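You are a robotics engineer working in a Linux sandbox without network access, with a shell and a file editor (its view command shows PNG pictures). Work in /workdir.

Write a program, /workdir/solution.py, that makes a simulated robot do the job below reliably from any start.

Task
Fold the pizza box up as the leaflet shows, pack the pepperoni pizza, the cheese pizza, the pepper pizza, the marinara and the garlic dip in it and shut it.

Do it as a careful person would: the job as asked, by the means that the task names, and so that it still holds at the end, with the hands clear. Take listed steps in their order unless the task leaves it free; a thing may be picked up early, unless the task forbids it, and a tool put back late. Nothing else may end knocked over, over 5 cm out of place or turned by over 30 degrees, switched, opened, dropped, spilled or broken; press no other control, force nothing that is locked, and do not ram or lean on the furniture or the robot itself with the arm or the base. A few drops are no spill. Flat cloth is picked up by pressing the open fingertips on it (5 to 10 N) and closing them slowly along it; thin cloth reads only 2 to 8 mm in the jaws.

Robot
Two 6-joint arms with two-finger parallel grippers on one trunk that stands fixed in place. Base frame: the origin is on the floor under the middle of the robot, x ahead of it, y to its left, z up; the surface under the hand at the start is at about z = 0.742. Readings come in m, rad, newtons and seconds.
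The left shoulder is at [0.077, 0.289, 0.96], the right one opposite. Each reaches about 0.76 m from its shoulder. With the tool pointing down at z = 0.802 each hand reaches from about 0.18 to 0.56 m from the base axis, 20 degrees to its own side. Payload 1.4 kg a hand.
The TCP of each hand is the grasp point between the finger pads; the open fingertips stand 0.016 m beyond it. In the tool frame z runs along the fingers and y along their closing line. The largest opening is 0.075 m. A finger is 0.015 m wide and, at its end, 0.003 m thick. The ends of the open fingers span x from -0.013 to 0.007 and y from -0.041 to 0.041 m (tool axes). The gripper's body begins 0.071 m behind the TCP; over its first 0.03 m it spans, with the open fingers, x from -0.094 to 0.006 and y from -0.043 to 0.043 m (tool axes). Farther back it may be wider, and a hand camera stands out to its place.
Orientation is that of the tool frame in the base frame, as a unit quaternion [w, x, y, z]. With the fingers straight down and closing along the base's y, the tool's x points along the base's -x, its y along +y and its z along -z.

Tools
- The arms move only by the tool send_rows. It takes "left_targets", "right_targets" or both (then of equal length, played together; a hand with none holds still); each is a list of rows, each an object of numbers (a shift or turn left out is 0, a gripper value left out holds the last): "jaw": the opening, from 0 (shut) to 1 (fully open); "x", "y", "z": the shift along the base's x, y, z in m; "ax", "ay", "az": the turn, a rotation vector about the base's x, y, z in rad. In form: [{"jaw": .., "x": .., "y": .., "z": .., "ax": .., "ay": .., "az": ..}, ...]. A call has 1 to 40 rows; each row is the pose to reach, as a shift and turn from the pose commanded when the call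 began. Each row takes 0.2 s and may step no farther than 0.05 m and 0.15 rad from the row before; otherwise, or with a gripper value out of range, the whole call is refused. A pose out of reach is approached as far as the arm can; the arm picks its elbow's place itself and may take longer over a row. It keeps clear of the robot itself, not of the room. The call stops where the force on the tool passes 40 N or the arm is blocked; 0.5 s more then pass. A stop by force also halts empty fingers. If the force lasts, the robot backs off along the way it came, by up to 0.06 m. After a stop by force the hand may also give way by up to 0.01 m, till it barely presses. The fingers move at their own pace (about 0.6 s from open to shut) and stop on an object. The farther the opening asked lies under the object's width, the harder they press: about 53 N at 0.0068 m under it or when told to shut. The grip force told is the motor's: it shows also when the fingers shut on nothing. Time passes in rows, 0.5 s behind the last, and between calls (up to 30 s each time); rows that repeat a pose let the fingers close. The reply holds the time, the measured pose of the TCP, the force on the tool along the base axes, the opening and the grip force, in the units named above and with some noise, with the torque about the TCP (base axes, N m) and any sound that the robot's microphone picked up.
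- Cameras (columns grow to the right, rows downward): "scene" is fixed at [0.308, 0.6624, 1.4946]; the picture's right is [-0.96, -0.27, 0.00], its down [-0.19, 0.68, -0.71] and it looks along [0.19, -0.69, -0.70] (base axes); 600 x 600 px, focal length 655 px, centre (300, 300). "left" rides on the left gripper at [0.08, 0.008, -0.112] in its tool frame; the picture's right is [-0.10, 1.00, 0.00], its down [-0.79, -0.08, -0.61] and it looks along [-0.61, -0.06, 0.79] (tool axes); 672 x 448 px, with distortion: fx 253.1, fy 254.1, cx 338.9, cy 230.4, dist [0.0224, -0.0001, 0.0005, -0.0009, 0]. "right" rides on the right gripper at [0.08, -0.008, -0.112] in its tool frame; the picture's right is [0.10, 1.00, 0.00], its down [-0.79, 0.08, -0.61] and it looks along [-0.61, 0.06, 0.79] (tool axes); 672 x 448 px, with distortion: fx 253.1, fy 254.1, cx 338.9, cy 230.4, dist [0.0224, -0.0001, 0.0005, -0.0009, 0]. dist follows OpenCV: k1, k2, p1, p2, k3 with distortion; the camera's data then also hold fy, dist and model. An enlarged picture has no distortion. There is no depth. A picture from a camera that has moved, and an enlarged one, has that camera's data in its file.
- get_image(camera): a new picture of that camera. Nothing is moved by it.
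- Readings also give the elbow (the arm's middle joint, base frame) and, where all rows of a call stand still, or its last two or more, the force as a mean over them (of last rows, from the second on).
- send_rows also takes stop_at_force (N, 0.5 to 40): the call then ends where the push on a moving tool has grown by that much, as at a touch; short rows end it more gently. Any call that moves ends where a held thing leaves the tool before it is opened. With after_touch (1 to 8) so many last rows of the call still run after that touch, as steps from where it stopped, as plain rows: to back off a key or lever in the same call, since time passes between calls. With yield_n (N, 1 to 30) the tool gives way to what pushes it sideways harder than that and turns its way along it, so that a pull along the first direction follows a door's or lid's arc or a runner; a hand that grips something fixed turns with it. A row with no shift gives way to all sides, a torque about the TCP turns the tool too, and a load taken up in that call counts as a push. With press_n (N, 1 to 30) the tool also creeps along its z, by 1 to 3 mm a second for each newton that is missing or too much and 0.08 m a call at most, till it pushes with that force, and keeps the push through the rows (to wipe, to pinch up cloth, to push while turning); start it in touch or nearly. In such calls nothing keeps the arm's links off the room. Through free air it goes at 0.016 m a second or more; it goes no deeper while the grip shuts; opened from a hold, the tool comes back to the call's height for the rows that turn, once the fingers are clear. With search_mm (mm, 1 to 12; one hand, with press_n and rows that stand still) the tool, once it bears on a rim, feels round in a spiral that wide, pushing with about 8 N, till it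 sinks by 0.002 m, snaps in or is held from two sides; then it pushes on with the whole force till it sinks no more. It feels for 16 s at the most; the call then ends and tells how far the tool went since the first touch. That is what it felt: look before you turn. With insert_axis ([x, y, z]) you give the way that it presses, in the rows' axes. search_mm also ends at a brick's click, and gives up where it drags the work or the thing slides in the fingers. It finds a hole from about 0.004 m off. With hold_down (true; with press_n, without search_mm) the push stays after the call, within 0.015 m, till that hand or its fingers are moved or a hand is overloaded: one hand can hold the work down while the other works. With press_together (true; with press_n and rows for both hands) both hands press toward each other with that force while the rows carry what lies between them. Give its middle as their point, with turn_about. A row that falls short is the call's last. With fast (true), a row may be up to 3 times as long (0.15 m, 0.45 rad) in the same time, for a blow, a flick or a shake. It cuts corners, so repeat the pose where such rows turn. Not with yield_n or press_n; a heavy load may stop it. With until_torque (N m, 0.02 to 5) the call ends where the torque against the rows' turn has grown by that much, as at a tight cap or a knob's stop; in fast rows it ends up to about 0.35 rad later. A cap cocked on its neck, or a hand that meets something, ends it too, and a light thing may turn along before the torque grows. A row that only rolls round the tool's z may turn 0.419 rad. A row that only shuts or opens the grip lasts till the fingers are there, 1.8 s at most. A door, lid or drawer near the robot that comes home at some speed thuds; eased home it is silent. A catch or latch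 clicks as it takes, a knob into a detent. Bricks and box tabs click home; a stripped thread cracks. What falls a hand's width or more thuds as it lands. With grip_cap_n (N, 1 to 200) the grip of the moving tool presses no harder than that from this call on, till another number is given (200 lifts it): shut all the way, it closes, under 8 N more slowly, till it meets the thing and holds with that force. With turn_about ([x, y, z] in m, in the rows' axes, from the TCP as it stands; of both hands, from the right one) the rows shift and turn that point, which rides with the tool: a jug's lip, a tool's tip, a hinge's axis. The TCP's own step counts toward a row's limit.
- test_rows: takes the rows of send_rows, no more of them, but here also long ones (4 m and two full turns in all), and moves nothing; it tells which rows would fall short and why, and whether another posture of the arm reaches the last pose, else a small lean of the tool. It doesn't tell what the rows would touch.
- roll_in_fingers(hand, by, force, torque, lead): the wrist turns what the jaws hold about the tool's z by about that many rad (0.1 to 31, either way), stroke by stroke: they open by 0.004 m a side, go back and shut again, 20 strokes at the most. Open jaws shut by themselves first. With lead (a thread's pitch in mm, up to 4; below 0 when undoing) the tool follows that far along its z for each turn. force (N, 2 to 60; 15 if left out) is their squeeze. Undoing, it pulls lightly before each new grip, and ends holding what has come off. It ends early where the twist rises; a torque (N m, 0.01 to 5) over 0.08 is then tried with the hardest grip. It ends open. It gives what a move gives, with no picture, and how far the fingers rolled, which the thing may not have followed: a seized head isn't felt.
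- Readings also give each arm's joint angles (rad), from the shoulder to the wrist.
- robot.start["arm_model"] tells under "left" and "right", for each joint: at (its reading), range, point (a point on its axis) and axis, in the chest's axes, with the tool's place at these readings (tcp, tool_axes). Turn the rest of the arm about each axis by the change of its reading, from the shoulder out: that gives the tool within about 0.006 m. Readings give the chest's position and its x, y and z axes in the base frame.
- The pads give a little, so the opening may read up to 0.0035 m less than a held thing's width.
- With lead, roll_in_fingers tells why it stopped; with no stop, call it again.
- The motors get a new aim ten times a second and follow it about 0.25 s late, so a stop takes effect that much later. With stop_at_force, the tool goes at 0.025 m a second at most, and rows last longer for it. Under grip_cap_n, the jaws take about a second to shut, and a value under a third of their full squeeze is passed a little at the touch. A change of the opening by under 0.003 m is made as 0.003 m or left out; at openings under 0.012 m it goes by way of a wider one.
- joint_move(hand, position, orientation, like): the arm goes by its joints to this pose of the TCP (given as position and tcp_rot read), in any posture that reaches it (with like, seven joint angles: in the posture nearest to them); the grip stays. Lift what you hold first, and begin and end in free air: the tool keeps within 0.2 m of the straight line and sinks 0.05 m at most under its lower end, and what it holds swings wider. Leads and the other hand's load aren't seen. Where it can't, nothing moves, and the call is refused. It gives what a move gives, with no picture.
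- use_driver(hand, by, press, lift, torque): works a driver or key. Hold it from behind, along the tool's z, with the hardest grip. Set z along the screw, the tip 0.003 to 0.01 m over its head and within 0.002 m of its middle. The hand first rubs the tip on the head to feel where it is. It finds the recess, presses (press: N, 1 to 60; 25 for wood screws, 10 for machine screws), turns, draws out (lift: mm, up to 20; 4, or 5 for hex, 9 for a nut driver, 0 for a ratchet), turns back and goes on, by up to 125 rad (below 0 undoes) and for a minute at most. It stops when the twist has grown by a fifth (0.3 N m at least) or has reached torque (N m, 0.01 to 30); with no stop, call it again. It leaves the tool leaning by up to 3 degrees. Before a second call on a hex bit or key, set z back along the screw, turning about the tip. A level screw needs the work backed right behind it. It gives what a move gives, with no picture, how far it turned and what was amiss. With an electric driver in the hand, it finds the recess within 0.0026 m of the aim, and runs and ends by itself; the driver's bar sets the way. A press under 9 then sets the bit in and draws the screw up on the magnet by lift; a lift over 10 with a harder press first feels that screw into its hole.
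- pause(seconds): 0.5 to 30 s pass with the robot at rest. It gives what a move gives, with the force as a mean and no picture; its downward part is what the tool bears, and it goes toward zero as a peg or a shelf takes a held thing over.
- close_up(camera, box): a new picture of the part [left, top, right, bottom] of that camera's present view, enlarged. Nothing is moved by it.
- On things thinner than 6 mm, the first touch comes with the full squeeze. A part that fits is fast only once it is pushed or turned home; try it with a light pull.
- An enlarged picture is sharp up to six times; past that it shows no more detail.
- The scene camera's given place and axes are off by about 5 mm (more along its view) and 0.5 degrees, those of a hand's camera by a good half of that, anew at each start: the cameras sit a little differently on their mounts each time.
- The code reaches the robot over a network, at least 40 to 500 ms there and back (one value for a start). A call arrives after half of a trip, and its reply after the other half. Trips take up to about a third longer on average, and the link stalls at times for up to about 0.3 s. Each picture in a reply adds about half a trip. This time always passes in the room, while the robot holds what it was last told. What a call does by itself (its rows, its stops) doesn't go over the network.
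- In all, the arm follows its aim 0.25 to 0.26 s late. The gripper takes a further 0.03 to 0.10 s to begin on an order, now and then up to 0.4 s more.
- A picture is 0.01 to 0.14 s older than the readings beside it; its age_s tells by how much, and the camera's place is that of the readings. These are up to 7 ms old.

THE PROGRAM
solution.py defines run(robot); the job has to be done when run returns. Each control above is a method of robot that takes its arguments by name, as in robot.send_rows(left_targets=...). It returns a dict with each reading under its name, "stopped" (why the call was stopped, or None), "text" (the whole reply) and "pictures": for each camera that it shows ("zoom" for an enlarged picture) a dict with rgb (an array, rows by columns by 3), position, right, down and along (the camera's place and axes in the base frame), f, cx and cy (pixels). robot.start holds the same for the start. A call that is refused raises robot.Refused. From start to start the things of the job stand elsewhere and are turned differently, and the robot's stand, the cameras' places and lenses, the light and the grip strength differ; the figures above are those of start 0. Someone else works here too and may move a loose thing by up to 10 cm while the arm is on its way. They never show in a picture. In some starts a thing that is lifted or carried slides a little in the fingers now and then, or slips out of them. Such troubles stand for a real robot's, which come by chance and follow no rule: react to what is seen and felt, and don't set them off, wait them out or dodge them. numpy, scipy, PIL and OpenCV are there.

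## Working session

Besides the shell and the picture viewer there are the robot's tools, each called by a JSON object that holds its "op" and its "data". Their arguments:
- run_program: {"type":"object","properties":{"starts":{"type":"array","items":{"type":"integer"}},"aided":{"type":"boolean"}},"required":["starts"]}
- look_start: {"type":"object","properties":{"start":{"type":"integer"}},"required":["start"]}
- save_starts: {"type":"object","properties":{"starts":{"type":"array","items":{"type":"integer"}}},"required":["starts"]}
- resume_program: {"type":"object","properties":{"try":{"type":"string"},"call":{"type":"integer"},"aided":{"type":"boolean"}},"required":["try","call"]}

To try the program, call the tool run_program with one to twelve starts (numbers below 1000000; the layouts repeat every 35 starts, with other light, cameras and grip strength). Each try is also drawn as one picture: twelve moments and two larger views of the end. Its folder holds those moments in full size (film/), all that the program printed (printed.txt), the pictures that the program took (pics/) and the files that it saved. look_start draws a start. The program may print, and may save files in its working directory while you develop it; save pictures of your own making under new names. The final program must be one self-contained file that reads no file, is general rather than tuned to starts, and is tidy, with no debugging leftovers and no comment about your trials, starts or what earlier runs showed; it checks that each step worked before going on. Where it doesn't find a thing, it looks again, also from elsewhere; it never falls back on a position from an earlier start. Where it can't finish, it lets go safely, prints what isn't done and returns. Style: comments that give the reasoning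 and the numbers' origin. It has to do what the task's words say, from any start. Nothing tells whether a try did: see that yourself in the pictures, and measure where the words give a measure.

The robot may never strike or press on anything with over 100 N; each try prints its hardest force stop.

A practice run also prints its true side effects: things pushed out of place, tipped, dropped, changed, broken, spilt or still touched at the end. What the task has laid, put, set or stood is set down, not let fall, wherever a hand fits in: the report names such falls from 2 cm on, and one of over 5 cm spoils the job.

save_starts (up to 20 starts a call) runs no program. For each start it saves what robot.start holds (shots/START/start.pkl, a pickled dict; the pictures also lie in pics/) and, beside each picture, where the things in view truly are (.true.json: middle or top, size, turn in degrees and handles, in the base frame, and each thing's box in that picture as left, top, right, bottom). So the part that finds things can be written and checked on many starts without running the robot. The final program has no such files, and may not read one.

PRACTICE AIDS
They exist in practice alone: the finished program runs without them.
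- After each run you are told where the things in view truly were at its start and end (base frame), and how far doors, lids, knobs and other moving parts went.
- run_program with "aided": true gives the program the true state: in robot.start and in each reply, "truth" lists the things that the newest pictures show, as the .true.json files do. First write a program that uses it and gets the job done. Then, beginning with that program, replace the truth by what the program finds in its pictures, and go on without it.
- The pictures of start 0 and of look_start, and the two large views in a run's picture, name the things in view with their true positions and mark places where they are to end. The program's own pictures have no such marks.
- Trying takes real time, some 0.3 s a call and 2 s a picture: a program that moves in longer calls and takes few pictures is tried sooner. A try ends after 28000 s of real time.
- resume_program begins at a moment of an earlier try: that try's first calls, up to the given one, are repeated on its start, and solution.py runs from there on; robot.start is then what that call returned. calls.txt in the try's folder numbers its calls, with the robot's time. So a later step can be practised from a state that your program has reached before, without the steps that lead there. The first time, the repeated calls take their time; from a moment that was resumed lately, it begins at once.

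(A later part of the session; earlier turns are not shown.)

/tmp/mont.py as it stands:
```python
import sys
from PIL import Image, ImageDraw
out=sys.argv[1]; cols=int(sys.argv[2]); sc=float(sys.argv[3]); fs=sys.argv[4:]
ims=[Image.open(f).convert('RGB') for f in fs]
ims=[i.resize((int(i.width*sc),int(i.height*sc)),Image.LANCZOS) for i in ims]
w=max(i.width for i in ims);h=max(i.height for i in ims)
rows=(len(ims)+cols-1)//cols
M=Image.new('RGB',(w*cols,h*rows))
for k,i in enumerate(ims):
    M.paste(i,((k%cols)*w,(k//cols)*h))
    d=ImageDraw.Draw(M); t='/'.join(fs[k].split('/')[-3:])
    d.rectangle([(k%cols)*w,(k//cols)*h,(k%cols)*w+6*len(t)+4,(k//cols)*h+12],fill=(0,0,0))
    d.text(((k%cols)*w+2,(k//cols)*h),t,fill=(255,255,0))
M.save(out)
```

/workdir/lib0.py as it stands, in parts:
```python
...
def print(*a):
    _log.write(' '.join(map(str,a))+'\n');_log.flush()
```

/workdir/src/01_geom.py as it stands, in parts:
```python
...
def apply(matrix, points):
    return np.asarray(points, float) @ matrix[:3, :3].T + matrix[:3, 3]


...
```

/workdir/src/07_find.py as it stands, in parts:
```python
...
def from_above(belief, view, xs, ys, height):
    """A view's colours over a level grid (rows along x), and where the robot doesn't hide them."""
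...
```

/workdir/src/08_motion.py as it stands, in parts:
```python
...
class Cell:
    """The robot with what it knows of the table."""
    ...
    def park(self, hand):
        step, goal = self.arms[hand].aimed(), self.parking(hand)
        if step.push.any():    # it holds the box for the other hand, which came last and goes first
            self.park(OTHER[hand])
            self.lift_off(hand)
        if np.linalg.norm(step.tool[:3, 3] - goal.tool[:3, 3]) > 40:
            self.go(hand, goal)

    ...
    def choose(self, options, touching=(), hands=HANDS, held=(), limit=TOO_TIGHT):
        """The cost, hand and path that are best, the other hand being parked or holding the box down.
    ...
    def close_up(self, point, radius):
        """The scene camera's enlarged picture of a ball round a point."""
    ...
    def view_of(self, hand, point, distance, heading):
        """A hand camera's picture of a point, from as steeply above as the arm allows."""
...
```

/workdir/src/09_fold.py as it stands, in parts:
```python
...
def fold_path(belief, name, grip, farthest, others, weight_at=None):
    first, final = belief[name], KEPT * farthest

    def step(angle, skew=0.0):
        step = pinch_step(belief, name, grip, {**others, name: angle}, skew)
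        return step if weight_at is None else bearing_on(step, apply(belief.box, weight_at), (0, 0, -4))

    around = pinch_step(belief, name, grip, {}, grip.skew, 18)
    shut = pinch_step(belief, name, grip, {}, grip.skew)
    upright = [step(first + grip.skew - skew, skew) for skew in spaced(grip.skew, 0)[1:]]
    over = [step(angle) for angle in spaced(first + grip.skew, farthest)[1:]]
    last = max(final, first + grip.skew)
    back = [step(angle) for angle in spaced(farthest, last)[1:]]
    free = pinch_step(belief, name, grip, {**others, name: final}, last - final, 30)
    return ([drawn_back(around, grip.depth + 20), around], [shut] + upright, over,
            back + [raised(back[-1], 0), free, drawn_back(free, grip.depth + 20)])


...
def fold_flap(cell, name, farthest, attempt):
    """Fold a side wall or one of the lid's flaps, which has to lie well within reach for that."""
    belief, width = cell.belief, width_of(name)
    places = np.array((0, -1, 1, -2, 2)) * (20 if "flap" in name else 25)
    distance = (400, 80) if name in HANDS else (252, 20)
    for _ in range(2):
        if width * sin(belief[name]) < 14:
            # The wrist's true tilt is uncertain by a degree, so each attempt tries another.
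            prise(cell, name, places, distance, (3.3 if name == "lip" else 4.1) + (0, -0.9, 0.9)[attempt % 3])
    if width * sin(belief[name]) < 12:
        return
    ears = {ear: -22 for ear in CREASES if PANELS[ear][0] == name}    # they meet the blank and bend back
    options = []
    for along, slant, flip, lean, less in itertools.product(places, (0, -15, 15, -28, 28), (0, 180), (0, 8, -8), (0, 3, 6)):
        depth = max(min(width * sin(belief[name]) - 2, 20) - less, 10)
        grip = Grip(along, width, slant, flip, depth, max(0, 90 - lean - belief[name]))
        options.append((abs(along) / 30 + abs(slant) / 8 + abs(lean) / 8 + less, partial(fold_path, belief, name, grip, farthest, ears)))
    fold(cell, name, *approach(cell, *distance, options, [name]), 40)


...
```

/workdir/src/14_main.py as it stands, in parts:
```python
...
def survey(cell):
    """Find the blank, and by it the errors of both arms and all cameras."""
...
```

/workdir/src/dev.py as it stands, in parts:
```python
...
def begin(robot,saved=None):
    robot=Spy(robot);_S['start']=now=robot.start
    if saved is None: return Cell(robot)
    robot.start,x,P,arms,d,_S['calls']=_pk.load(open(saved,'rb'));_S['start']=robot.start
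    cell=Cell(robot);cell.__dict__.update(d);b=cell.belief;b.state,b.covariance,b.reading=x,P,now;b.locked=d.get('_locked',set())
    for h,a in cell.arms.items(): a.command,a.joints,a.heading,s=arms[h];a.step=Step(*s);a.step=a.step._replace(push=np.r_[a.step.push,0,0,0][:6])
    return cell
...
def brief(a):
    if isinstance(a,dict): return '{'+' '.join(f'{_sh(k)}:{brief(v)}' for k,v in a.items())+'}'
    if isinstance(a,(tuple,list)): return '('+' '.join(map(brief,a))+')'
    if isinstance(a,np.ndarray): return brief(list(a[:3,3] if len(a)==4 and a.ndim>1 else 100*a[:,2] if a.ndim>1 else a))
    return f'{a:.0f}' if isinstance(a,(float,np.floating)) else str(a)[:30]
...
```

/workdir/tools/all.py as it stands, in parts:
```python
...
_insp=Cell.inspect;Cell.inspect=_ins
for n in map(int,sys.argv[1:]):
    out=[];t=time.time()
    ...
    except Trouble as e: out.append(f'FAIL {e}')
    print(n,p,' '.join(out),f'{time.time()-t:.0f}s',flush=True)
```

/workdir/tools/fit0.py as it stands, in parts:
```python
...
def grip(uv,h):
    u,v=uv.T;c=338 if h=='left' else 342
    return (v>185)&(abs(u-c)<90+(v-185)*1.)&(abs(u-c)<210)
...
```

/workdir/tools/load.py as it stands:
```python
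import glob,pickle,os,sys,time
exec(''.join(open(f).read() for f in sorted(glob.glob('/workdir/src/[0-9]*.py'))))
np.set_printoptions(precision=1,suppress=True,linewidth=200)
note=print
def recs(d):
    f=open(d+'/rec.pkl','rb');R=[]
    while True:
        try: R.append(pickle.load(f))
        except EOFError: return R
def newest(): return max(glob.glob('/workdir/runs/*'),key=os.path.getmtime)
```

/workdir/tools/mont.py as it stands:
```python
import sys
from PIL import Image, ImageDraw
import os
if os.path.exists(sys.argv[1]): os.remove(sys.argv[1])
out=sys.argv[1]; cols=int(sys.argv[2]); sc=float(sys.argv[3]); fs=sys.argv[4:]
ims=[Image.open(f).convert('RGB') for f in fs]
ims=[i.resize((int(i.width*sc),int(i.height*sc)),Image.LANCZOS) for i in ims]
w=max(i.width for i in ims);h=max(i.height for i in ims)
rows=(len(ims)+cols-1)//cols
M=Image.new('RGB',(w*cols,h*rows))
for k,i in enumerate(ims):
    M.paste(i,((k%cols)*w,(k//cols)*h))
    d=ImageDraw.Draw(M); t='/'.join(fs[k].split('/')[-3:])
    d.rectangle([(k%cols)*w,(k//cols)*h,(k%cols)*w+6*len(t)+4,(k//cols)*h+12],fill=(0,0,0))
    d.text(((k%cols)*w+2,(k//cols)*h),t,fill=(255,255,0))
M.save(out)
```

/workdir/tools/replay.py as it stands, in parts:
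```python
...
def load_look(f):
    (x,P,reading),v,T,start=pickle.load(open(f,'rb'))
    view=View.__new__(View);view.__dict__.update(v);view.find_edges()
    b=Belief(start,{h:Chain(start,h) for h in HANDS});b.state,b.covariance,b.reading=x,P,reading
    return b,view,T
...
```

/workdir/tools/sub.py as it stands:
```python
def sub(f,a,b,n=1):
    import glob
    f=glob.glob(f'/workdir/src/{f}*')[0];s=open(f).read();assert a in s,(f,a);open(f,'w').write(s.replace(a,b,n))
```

```bash
cd /workdir && python3 - <<'E'
s=open('tools/all.py').read()
s=s.replace("for n in map(int","""_rf=Cell.reach_for
def _rf2(s,*a,**k):
    global VERB
    c,h,m,hold=s.choose(*a,**k)
    if c>float(os.environ.get('C',999)): print('  ',h,m and brief(m.args[1:4]),s.belief['box'][[0,1,5]].round(),end='');VERB=True;s.choose(*a,**k);VERB=False
    return _rf(s,*a,**k)
if 'C' in os.environ: Cell.reach_for=_rf2
for n in map(int""").replace("    print(n,p,","    'C' in os.environ or print(n,p,")
open('tools/all.py','w').write(s)
E
(C=33 python3 tools/all.py 2 7 > /tmp/a1 & C=33 python3 tools/all.py 12 19  > /tmp/a2; wait; cat /tmp/a1 /tmp/a2)
```

```text
   right (right back ear (22 40 90 0 23 0) 147) [ 400. -178.    3.]  > room 2(J6@1) trunk 81@9 other 436@0 card -0@9 clutter 29@1 /17 cost 42
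  hold ((-150 70 0) -120 15 45) room 19(J3@0) trunk 43@0 other 16@1 card 22@1 clutter 59@1 /9
   right (right flap (15 42 28 180 15 62) 155) [ 252. -108.  -15.]  > room 3(J4@12) trunk 56@1 other 294@12 card -1@12 clutter 3@1 /21 cost 62
   right (left flap (0 42 -28 0 12 62) 155) [252. -26.  -7.]  > room 15(J3@3) trunk 43@6 other 161@0 card 0@12 clutter 17@1 /21 cost 40
   left (right flap (15 42 28 180 15 62) 155) [242. -25.  -7.]  > room 7(J3@3) trunk 50@8 other 93@0 card -1@12 clutter 3@1 /21 cost 60
   right (right back ear (22 49 105 0 21 0) 155) [430. -35.   6.]  > room 2(J6@1) trunk 81@0 other 316@0 card -3@9 clutter 14@1 /18 cost 71
  hold ((-150 70 0) -150 15 0) room 26(J6@0) trunk 22@1 other 60@1 card 28@1 clutter 46@1 /9
   right (right flap (15 42 28 180 15 62) 155) [232. -56.   6.]  > room 5(J4@12) trunk 55@14 other 185@12 card -1@12 clutter 3@1 /21 cost 59
```

```bash
cd /workdir && cat > /tmp/e.py <<'E'
exec(open('/workdir/tools/sub.py').read())
sub('09','grip.skew, 18)','grip.skew, 18 + 10 * sin(grip.slant) ** 2)')
sub('09','''(radius - 40) / 4,
                partial(fold_path, belief, name, Grip(up * 22, radius, up * 90 + slant, flip, depth, 0),''','''(radius - 40) / 4 + skew / 3,
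                partial(fold_path, belief, name, Grip(up * 22, radius, up * 90 + slant, flip, depth, skew),''')
sub('09','''for (radius, depth), slant, flip, less
               in itertools.product(((40, 23), (49, 21)), (0, -15, 15), (0, 180), (0, 8, 25, 45, 60, 75, 88))''','''for (radius, depth), slant, flip, skew, less
               in itertools.product(((40, 23), (49, 21)), (0, -15, 15), (0, 180), (0, 12, 22), (0, 8, 25, 45, 60, 75, 88))''')
sub('09','''    for along, slant, flip, lean, less in itertools.product(places, (0, -15, 15, -28, 28), (0, 180), (0, 8, -8), (0, 3, 6)):''',
'''    for along, slant, flip, lean, less, short in itertools.product(
            places, (0, -12, 12, -20, 20, -28, 28), (0, 180), (0, 8, -8, 16), (0, 3, 6), (0, 6)):''')
sub('09','''abs(lean) / 8 + less,
                            partial(fold_path, belief, name, grip, farthest, ears)))''','''abs(lean) / 8 + less + 2 * short,
                            partial(fold_path, belief, name, grip, farthest - short, ears)))''')
E
python3 /tmp/e.py; (C=26 python3 tools/all.py 2 7 > /tmp/a1 & C=26 python3 tools/all.py 12 19  > /tmp/a2; wait; cat /tmp/a1 /tmp/a2) | grep -v hold
```

```text
   right (left back ear (-22 40 -105 0 23 0) 92) [ 400. -178.    3.]  > room 4(J6@11) trunk 73@17 other 297@0 card 19@8 clutter 29@1 /18 cost 31
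   right (right (-50 50 28 180 14 62) 155) [ 356. -136.  -15.]  > room 2(J4@12) trunk 37@0 other 280@12 card 2@12 clutter -3@1 /21 cost 29
   right (left back ear (-22 40 -105 0 23 0) 64) [ 400. -148.  -15.]  > room 9(J3@1) trunk 94@14 other 300@0 card 20@8 clutter 29@1 /15 cost 32
   right (right front ear (-22 40 -90 180 23 0) 63) [400. -44.  -7.]  > room 16(J6@9) trunk 18@5 other 289@8 card 4@7 clutter 23@1 /15 cost 27
   left (right flap (15 42 28 180 12 62) 149) [242. -25.  -7.]  > room 7(J3@3) trunk 51@9 other 90@0 card 4@1 clutter 4@1 /19 cost 27
```

```bash
cd /workdir && python3 tools/mont.py v/m.png 3 0.7 shots/{5,7,13,16,3,18}/pics/000_scene.png; python3 - <<'E'
import json
for x in json.load(open('/workdir/shots/5/pics/000_scene.true.json'))['things']:
    if 'now' not in x: print({k:v for k,v in x.items() if k not in('box','handles')})
E
```

```text
{'name': 'pizza box', 'centre': [0.381, -0.106, 0.732], 'size': [0.183, 0.153, 0.003], 'yaw': -77.0, 'tilt': 0, 'foot_top_z': [0.731, 0.734]}
{'name': 'pepperoni pizza', 'centre': [0.661, 0.173, 0.748], 'size': [0.086, 0.042, 0.019], 'yaw': -87.0, 'tilt': 0, 'foot_top_z': [0.739, 0.758]}
{'name': 'pizza box inside', 'top': [0.383, -0.105, 0.734], 'size': [0.156, 0.116], 'yaw': -77.0}
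{'name': 'cheese pizza', 'centre': [0.587, 0.17, 0.748], 'size': [0.086, 0.042, 0.019], 'yaw': -85.0, 'tilt': 0, 'foot_top_z': [0.739, 0.758]}
{'name': 'pepper pizza', 'centre': [0.513, 0.168, 0.748], 'size': [0.086, 0.042, 0.019], 'yaw': -88.0, 'tilt': 0, 'foot_top_z': [0.739, 0.758]}
{'name': 'marinara', 'centre': [0.44, 0.206, 0.749], 'size': [0.045, 0.045, 0.021], 'yaw': -88.0, 'tilt': 0, 'foot_top_z': [0.739, 0.76]}
{'name': 'garlic dip', 'centre': [0.443, 0.126, 0.749], 'size': [0.045, 0.045, 0.021], 'yaw': -88.0, 'tilt': 0, 'foot_top_z': [0.739, 0.76]}
{'name': 'orange t-shirt', 'centre': [0.442, 0.41, 0.757], 'corners': [[0.575, 0.422, 0.76], [0.403, 0.524, 0.734], [0.293, 0.393, 0.739], [0.48, 0.288, 0.737]], 'top_z': 0.811, 'own_corners': [[0.466, 0.356, 0.737], [0.419, 0.381, 0.733], [0.475, 0.421, 0.732], [0.296, 0.405, 0.738]], 'lies_open': 0.2, 'neck': [0.402, 0.449, 0.733]}
```

View /workdir/v/m.png

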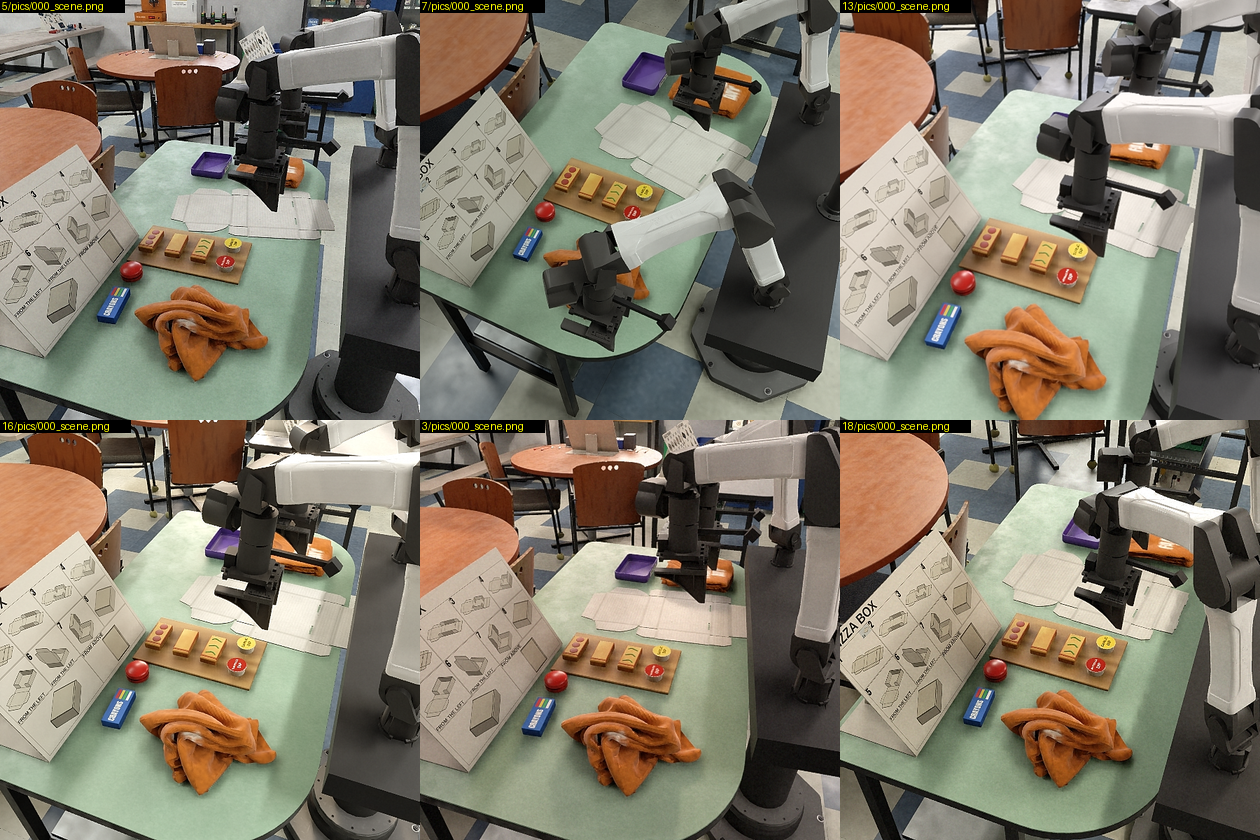

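```bash
cd /workdir && cat > exp.py <<'E'
def keep(cell,view):
    b=cell.belief
    pre=(b.state.copy(),b.covariance.copy(),{k:v for k,v in b.reading.items() if k!='pictures'})
    _pk.dump((pre,{k:v for k,v in view.__dict__.items() if k!='tree'},_S['truth'],{k:v for k,v in _S['start'].items() if k!='pictures'}),open(f"food_{_S['calls']:03}_{view.camera}.pkl",'wb'))
@guarded
def run(robot):
    cell=begin(robot);survey(cell);b=cell.belief
    cell.park('right')
    for p,d,h in(((40,250,20),290,0),((120,250,20),200,30),((0,250,20),170,0),((200,250,20),200,-30)):
        keep(cell,cell.view_of('left',apply(b.box,p),d,h))
    cell.park('left')
    keep(cell,cell.close_up(apply(b.box,(60,250,20)),260))
E
./mk
```

```text
(no output)
```

{"op": "run_program", "data": {"starts": [0,5,7,16], "aided": true}}

```text
start 0: the program ran to its end; ended at 66 s after 29 calls; force stops 0; side effects: none; picture: runs/074_start0/film.png
truly, at the start (base frame, m): pizza box middle [0.313, -0.191, 0.743], turned -96.0 degrees; pepperoni pizza middle [0.594, 0.025, 0.759], turned -93.0 degrees; pizza box inside top [0.315, -0.191, 0.745], turned -96.0 degrees; cheese pizza middle [0.521, 0.03, 0.759], turned -91.0 degrees; pepper pizza middle [0.447, 0.034, 0.759], turned -94.0 degrees; marinara middle [0.377, 0.079, 0.76], turned -94.0 degrees; garlic dip middle [0.372, -0.001, 0.76], turned -94.0 degrees; pizza box back wall middle [0.414, -0.201, 0.743], turned to -0.0 degrees (shut 90.0, open 0.0); pizza box right side middle [0.302, -0.306, 0.743], turned to 0.0 degrees (shut 90.0, open 0.0); pizza box front wall middle [0.213, -0.18, 0.743], turned to -0.0 degrees (shut 90.0, open 0.0); pizza box left side middle [0.325, -0.075, 0.743], turned to 0.0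 degrees (shut 90.0, open 0.0); pizza box right back ear middle [0.402, -0.316, 0.743], turned to 0.0 degrees (shut 90.0, open 0.0); pizza box left back ear middle [0.425, -0.085, 0.743], turned to 0.0 degrees (shut 90.0, open 0.0); pizza box wall top middle [0.185, -0.177, 0.743], turned to -0.0 degrees (shut 90.0, open 0.0); pizza box right front ear middle [0.2, -0.296, 0.743], turned to -0.0 degrees (shut 90.0, open 0.0); pizza box lid middle [0.51, -0.211, 0.743], turned to 0.0 degrees (shut 90.0, open 0.0)
truly, at the end (base frame, m): pizza box middle [0.313, -0.191, 0.743], turned -96.0 degrees; pepperoni pizza middle [0.594, 0.025, 0.759], turned -93.0 degrees; pizza box inside top [0.315, -0.191, 0.745], turned -96.0 degrees; cheese pizza middle [0.521, 0.03, 0.759], turned -91.0 degrees; pepper pizza middle [0.447, 0.034, 0.759], turned -94.0 degrees; garlic dip middle [0.372, -0.001, 0.76], turned -94.0 degrees; folded orange t-shirt middle [0.339, -0.475, 0.773], turned -94.0 degrees; pizza box right side middle [0.302, -0.306, 0.743], turned to 0.0 degrees (shut 90.0, open 0.0); folded orange t-shirt middle [0.336, -0.483, 0.752], turned -97.0 degrees; pizza box right back ear middle [0.402, -0.316, 0.743], turned to 0.0 degrees (shut 90.0, open 0.0); orange t-shirt middle [0.44, 0.286, 0.768], its own corners (two of the hem, then the upper outer ends) [[0.457, 0.229, 0.747], [0.414, 0.259, 0.743], [0.474, 0.292, 0.743], [0.295, 0.299, 0.749]], the middle of its top edge [0.406, 0.329, 0.743], 20% lying open; pizza box right front ear middle [0.2, -0.296, 0.743], turned to -0.0 degrees (shut 90.0, open 0.0); pizza box right lid wing middle [0.502, -0.316, 0.743], turned to 0.0 degrees (shut 90.0, open 0.0); pizza box back wall middle [0.414, -0.201, 0.743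], turned to -0.0 degrees (shut 90.0, open 0.0); pizza box front wall middle [0.213, -0.18, 0.743], turned to -0.0 degrees (shut 90.0, open 0.0); pizza box lid middle [0.51, -0.211, 0.743], turned to 0.0 degrees (shut 90.0, open 0.0)
truly, parts that move: pizza box back wall turns from 90 (shut) to 0 (open) degrees: -0 at the start, -0 to -0 on the way, -0 at the end; pizza box right side turns from 90 (shut) to 0 (open) degrees: 0 at the start, 0 to 0 on the way, 0 at the end; pizza box front wall turns from 90 (shut) to 0 (open) degrees: -0 at the start, -0 to -0 on the way, -0 at the end; pizza box left side turns from 90 (shut) to 0 (open) degrees: 0 at the start, 0 to 0 on the way, 0 at the end; pizza box right back ear turns from 90 (shut) to 0 (open) degrees: 0 at the start, 0 to 0 on the way, 0 at the end; pizza box left back ear turns from 90 (shut) to 0 (open) degrees: 0 at the start, 0 to 0 on the way, 0 at the end; pizza box wall top turns from 90 (shut) to 0 (open) degrees: -0 at the start, -0 to -0 on the way, -0 at the end; pizza box right front ear turns from 90 (shut) to 0 (open) degrees: -0 at the start, -0 to -0 on the way, -0 at the end

start 5: the program ran to its end; ended at 68 s after 29 calls; force stops 0; side effects: none; picture: runs/074_start5/film.png
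truly, at the start (base frame, m): pizza box middle [0.381, -0.106, 0.732], turned -77.0 degrees; pepperoni pizza middle [0.661, 0.173, 0.748], turned -87.0 degrees; pizza box inside top [0.383, -0.105, 0.734], turned -77.0 degrees; cheese pizza middle [0.587, 0.17, 0.748], turned -85.0 degrees; pepper pizza middle [0.513, 0.168, 0.748], turned -88.0 degrees; marinara middle [0.44, 0.206, 0.749], turned -88.0 degrees; garlic dip middle [0.443, 0.126, 0.749], turned -88.0 degrees; pizza box front wall middle [0.282, -0.129, 0.732], turned to -0.0 degrees (shut 90.0, open 0.0); pizza box wall top middle [0.255, -0.136, 0.732], turned to -0.0 degrees (shut 90.0, open 0.0); pizza box inner wall middle [0.229, -0.142, 0.732], turned to -0.0 degrees (shut 90.0, open 0.0); pizza box left front ear middle [0.254, -0.017, 0.732], turned to -0.0 degrees (shut 90.0, open 0.0); pizza box right front ear middle [0.308, -0.243, 0.732], turned to -0.0 degrees (shut 90.0, open 0.0); pizza box left side middle [0.354, 0.007, 0.732], turned to 0.0 degrees (shut 90.0, open 0.0); pizza box right side middle [0.408, -0.219, 0.732], turned to 0.0 degrees (shut 90.0, open 0.0); pizza box back wall middle [0.479, -0.082, 0.732], turned to -0.0 degrees (shut 90.0, open 0.0); orange t-shirt middle [0.442, 0.41, 0.757], its own corners (two of the hem, then the upper outer ends) [[0.466, 0.356, 0.737], [0.419, 0.381, 0.733], [0.475, 0.421, 0.732], [0.296, 0.405, 0.738]], the middle of its top edge [0.402, 0.449, 0.733], 20% lying open
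truly, at the end (base frame, m): pizza box middle [0.381, -0.106, 0.732], turned -77.0 degrees; pepperoni pizza middle [0.661, 0.173, 0.748], turned -87.0 degrees; pizza box inside top [0.383, -0.105, 0.734], turned -77.0 degrees; cheese pizza middle [0.587, 0.17, 0.748], turned -85.0 degrees; pepper pizza middle [0.513, 0.168, 0.748], turned -88.0 degrees; marinara middle [0.44, 0.206, 0.749], turned -88.0 degrees; garlic dip middle [0.443, 0.126, 0.749], turned -88.0 degrees; folded orange t-shirt middle [0.439, -0.358, 0.762], turned -87.0 degrees; orange t-shirt middle [0.442, 0.41, 0.757], its own corners (two of the hem, then the upper outer ends) [[0.466, 0.356, 0.737], [0.419, 0.381, 0.733], [0.475, 0.421, 0.732], [0.296, 0.405, 0.738]], the middle of its top edge [0.402, 0.449, 0.733], 20% lying open; folded orange t-shirt middle [0.437, -0.366, 0.741], turned -90.0 degrees; pizza box right front ear middle [0.308, -0.243, 0.732], turned to -0.0 degrees (shut 90.0, open 0.0); pizza box right side middle [0.408, -0.219, 0.732], turned to 0.0 degrees (shut 90.0, open 0.0); pizza box front wall middle [0.282, -0.129, 0.732], turned to -0.0 degrees (shut 90.0, open 0.0); pizza box right back ear middle [0.506, -0.195, 0.732], turned to 0.0 degrees (shut 90.0, open 0.0); pizza box wall top middle [0.255, -0.136, 0.732], turned to -0.0 degrees (shut 90.0, open 0.0); pizza box inner wall middle [0.229, -0.142, 0.732], turned to -0.0 degrees (shut 90.0, open 0.0)
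truly, parts that move: pizza box front wall turns from 90 (shut) to 0 (open) degrees: -0 at the start, -0 to -0 on the way, -0 at the end; pizza box wall top turns from 90 (shut) to 0 (open) degrees: -0 at the start, -0 to -0 on the way, -0 at the end; pizza box inner wall turns from 90 (shut) to 0 (open) degrees: -0 at the start, -0 to -0 on the way, -0 at the end; pizza box left front ear turns from 90 (shut) to 0 (open) degrees: -0 at the start, -0 to -0 on the way, -0 at the end; pizza box right front ear turns from 90 (shut) to 0 (open) degrees: -0 at the start, -0 to -0 on the way, -0 at the end; pizza box left side turns from 90 (shut) to 0 (open) degrees: 0 at the start, 0 to 0 on the way, 0 at the end; pizza box right side turns from 90 (shut) to 0 (open) degrees: 0 at the start, 0 to 0 on the way, 0 at the end; pizza box back wall turns from 90 (shut) to 0 (open) degrees: -0 at the start, -0 to -0 on the way, -0 at the end

start 7: the program ran to its end; ended at 78 s after 30 calls; force stops 0; side effects: none; picture: runs/074_start7/film.png
truly, at the start (base frame, m): pizza box middle [0.356, -0.136, 0.745], turned -105.0 degrees; pepperoni pizza middle [0.659, 0.075, 0.761], turned -93.0 degrees; pizza box inside top [0.358, -0.137, 0.747], turned -105.0 degrees; cheese pizza middle [0.586, 0.08, 0.761], turned -91.0 degrees; pepper pizza middle [0.512, 0.086, 0.761], turned -94.0 degrees; marinara middle [0.443, 0.131, 0.762], turned -94.0 degrees; garlic dip middle [0.437, 0.051, 0.762], turned -94.0 degrees; pizza box front wall middle [0.259, -0.109, 0.745], turned to -0.0 degrees (shut 90.0, open 0.0); pizza box wall top middle [0.232, -0.102, 0.745], turned to -0.0 degrees (shut 90.0, open 0.0); pizza box inner wall middle [0.206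, -0.095, 0.745], turned to -0.0 degrees (shut 90.0, open 0.0); pizza box left front ear middle [0.289, 0.003, 0.745], turned to -0.0 degrees (shut 90.0, open 0.0); pizza box left side middle [0.387, -0.024, 0.745], turned to 0.0 degrees (shut 90.0, open 0.0); pizza box right front ear middle [0.227, -0.221, 0.745], turned to -0.0 degrees (shut 90.0, open 0.0); pizza box right side middle [0.325, -0.248, 0.745], turned to 0.0 degrees (shut 90.0, open 0.0); pizza box back wall middle [0.454, -0.163, 0.745], turned to -0.0 degrees (shut 90.0, open 0.0); pizza box left back ear middle [0.484, -0.051, 0.745], turned to 0.0 degrees (shut 90.0, open 0.0)
truly, at the end (base frame, m): pizza box middle [0.356, -0.136, 0.745], turned -105.0 degrees; pepperoni pizza middle [0.659, 0.075, 0.761], turned -93.0 degrees; pizza box inside top [0.358, -0.137, 0.747], turned -105.0 degrees; cheese pizza middle [0.586, 0.08, 0.761], turned -91.0 degrees; pepper pizza middle [0.512, 0.086, 0.761], turned -94.0 degrees; marinara middle [0.443, 0.131, 0.762], turned -94.0 degrees; garlic dip middle [0.437, 0.051, 0.762], turned -94.0 degrees; folded orange t-shirt middle [0.379, -0.428, 0.775], turned -94.0 degrees; folded orange t-shirt middle [0.376, -0.435, 0.754], turned -96.0 degrees; orange t-shirt middle [0.473, 0.335, 0.77], its own corners (two of the hem, then the upper outer ends) [[0.491, 0.278, 0.75], [0.447, 0.308, 0.746], [0.507, 0.341, 0.745], [0.327, 0.346, 0.751]], the middle of its top edge [0.438, 0.378, 0.746], 20% lying open; pizza box right side middle [0.325, -0.248, 0.745], turned to 0.0 degrees (shut 90.0, open 0.0); pizza box right back ear middle [0.423, -0.275, 0.745], turned to 0.0 degrees (shut 90.0, open 0.0); pizza box right front ear middle [0.227, -0.221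, 0.745], turned to -0.0 degrees (shut 90.0, open 0.0); pizza box right lid wing middle [0.521, -0.292, 0.745], turned to 0.0 degrees (shut 90.0, open 0.0); pizza box back wall middle [0.454, -0.163, 0.745], turned to -0.0 degrees (shut 90.0, open 0.0); pizza box front wall middle [0.259, -0.109, 0.745], turned to -0.0 degrees (shut 90.0, open 0.0)
truly, parts that move: pizza box front wall turns from 90 (shut) to 0 (open) degrees: -0 at the start, -0 to -0 on the way, -0 at the end; pizza box wall top turns from 90 (shut) to 0 (open) degrees: -0 at the start, -0 to -0 on the way, -0 at the end; pizza box inner wall turns from 90 (shut) to 0 (open) degrees: -0 at the start, -0 to -0 on the way, -0 at the end; pizza box left front ear turns from 90 (shut) to 0 (open) degrees: -0 at the start, -0 to -0 on the way, -0 at the end; pizza box left side turns from 90 (shut) to 0 (open) degrees: 0 at the start, 0 to 0 on the way, 0 at the end; pizza box right front ear turns from 90 (shut) to 0 (open) degrees: -0 at the start, -0 to -0 on the way, -0 at the end; pizza box right side turns from 90 (shut) to 0 (open) degrees: 0 at the start, 0 to 0 on the way, 0 at the end; pizza box back wall turns from 90 (shut) to 0 (open) degrees: -0 at the start, -0 to -0 on the way, -0 at the end

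start 16: the program ran to its end; ended at 64 s after 29 calls; force stops 0; side effects: none; picture: runs/074_start16/film.png
truly, at the start (base frame, m): pizza box middle [0.324, -0.105, 0.739], turned -93.0 degrees; pepperoni pizza middle [0.617, 0.126, 0.755], turned -89.0 degrees; pizza box inside top [0.326, -0.106, 0.741], turned -93.0 degrees; cheese pizza middle [0.543, 0.126, 0.755], turned -87.0 degrees; pepper pizza middle [0.469, 0.126, 0.755], turned -90.0 degrees; marinara middle [0.396, 0.165, 0.756], turned -90.0 degrees; garlic dip middle [0.397, 0.085, 0.756], turned -90.0 degrees; pizza box front wall middle [0.223, -0.1, 0.739], turned to -0.0 degrees (shut 90.0, open 0.0); pizza box right side middle [0.318, -0.222, 0.739], turned to 0.0 degrees (shut 90.0, open 0.0); pizza box back wall middle [0.425, -0.11, 0.739], turned to -0.0 degrees (shut 90.0, open 0.0); pizza box wall top middle [0.195, -0.099, 0.739], turned to -0.0 degrees (shut 90.0, open 0.0); pizza box left side middle [0.33, 0.011, 0.739], turned to 0.0 degrees (shut 90.0, open 0.0); pizza box right front ear middle [0.216, -0.216, 0.739], turned to -0.0 degrees (shut 90.0, open 0.0); pizza box inner wall middle [0.168, -0.098, 0.739], turned to -0.0 degrees (shut 90.0, open 0.0); pizza box right back ear middle [0.419, -0.226, 0.739], turned to 0.0 degrees (shut 90.0, open 0.0); pizza box left front ear middle [0.227, 0.015, 0.739], turned to -0.0 degrees (shut 90.0, open 0.0)
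truly, at the end (base frame, m): pizza box middle [0.324, -0.105, 0.739], turned -93.0 degrees; pepperoni pizza middle [0.617, 0.126, 0.755], turned -89.0 degrees; pizza box inside top [0.326, -0.106, 0.741], turned -93.0 degrees; cheese pizza middle [0.543, 0.126, 0.755], turned -87.0 degrees; pepper pizza middle [0.469, 0.126, 0.755], turned -90.0 degrees; garlic dip middle [0.397, 0.085, 0.756], turned -90.0 degrees; folded orange t-shirt middle [0.379, -0.398, 0.769], turned -89.0 degrees; orange t-shirt middle [0.404, 0.37, 0.764], its own corners (two of the hem, then the upper outer ends) [[0.427, 0.315, 0.744], [0.38, 0.341, 0.74], [0.437, 0.38, 0.739], [0.258, 0.368, 0.745]], the middle of its top edge [0.365, 0.41, 0.74], 20% lying open; folded orange t-shirt middle [0.377, -0.406, 0.748], turned -91.0 degrees; pizza box right side middle [0.318, -0.222, 0.739], turned to 0.0 degrees (shut 90.0, open 0.0); pizza box right back ear middle [0.419, -0.226, 0.739], turned to 0.0 degrees (shut 90.0, open 0.0); pizza box right front ear middle [0.216, -0.216, 0.739], turned to -0.0 degrees (shut 90.0, open 0.0); pizza box right lid wing middle [0.519, -0.221, 0.739], turned to 0.0 degrees (shut 90.0, open 0.0); crayons middle [0.601, 0.361, 0.748], turned -84.0 degrees; prize tray middle [0.599, -0.389, 0.753], turned -90.0 degrees; pizza box back wall middle [0.425, -0.11, 0.739], turned to -0.0 degrees (shut 90.0, open 0.0)
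truly, parts that move: pizza box front wall turns from 90 (shut) to 0 (open) degrees: -0 at the start, -0 to -0 on the way, -0 at the end; pizza box right side turns from 90 (shut) to 0 (open) degrees: 0 at the start, 0 to 0 on the way, 0 at the end; pizza box back wall turns from 90 (shut) to 0 (open) degrees: -0 at the start, -0 to -0 on the way, -0 at the end; pizza box wall top turns from 90 (shut) to 0 (open) degrees: -0 at the start, -0 to -0 on the way, -0 at the end; pizza box left side turns from 90 (shut) to 0 (open) degrees: 0 at the start, 0 to 0 on the way, 0 at the end; pizza box right front ear turns from 90 (shut) to 0 (open) degrees: -0 at the start, -0 to -0 on the way, -0 at the end; pizza box inner wall turns from 90 (shut) to 0 (open) degrees: -0 at the start, -0 to -0 on the way, -0 at the end; pizza box right back ear turns from 90 (shut) to 0 (open) degrees: 0 at the start, 0 to 0 on the way, 0 at the end
```

```bash
cd /workdir && cat > /tmp/t.py <<'E'
exec(open('/workdir/tools/replay.py').read().split("if __name__")[0])
rows=[]
for s in (5,16):
    fs=sorted(glob.glob(f'/workdir/runs/074_start{s}/food_*'))
    r=[]
    for f in (fs[0],fs[1],fs[2],fs[4]):
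        b,v,T=load_look(f);c=np.array(T['pepper pizza']['centre'])*1000
        col,seen=from_above(b,v,np.arange(c[0]-130,c[0]+200,.66),np.arange(c[1]-105,c[1]+105,.66),b['box'][2]+25)
        r.append(np.uint8(col*(0.4+0.6*seen[...,None]))[::-1,::-1,::-1])
    rows.append(np.hstack(r))
cv2.imwrite('/workdir/v/m.png',np.vstack(rows))
E
python3 /tmp/t.py
```

```text
(no output)
```

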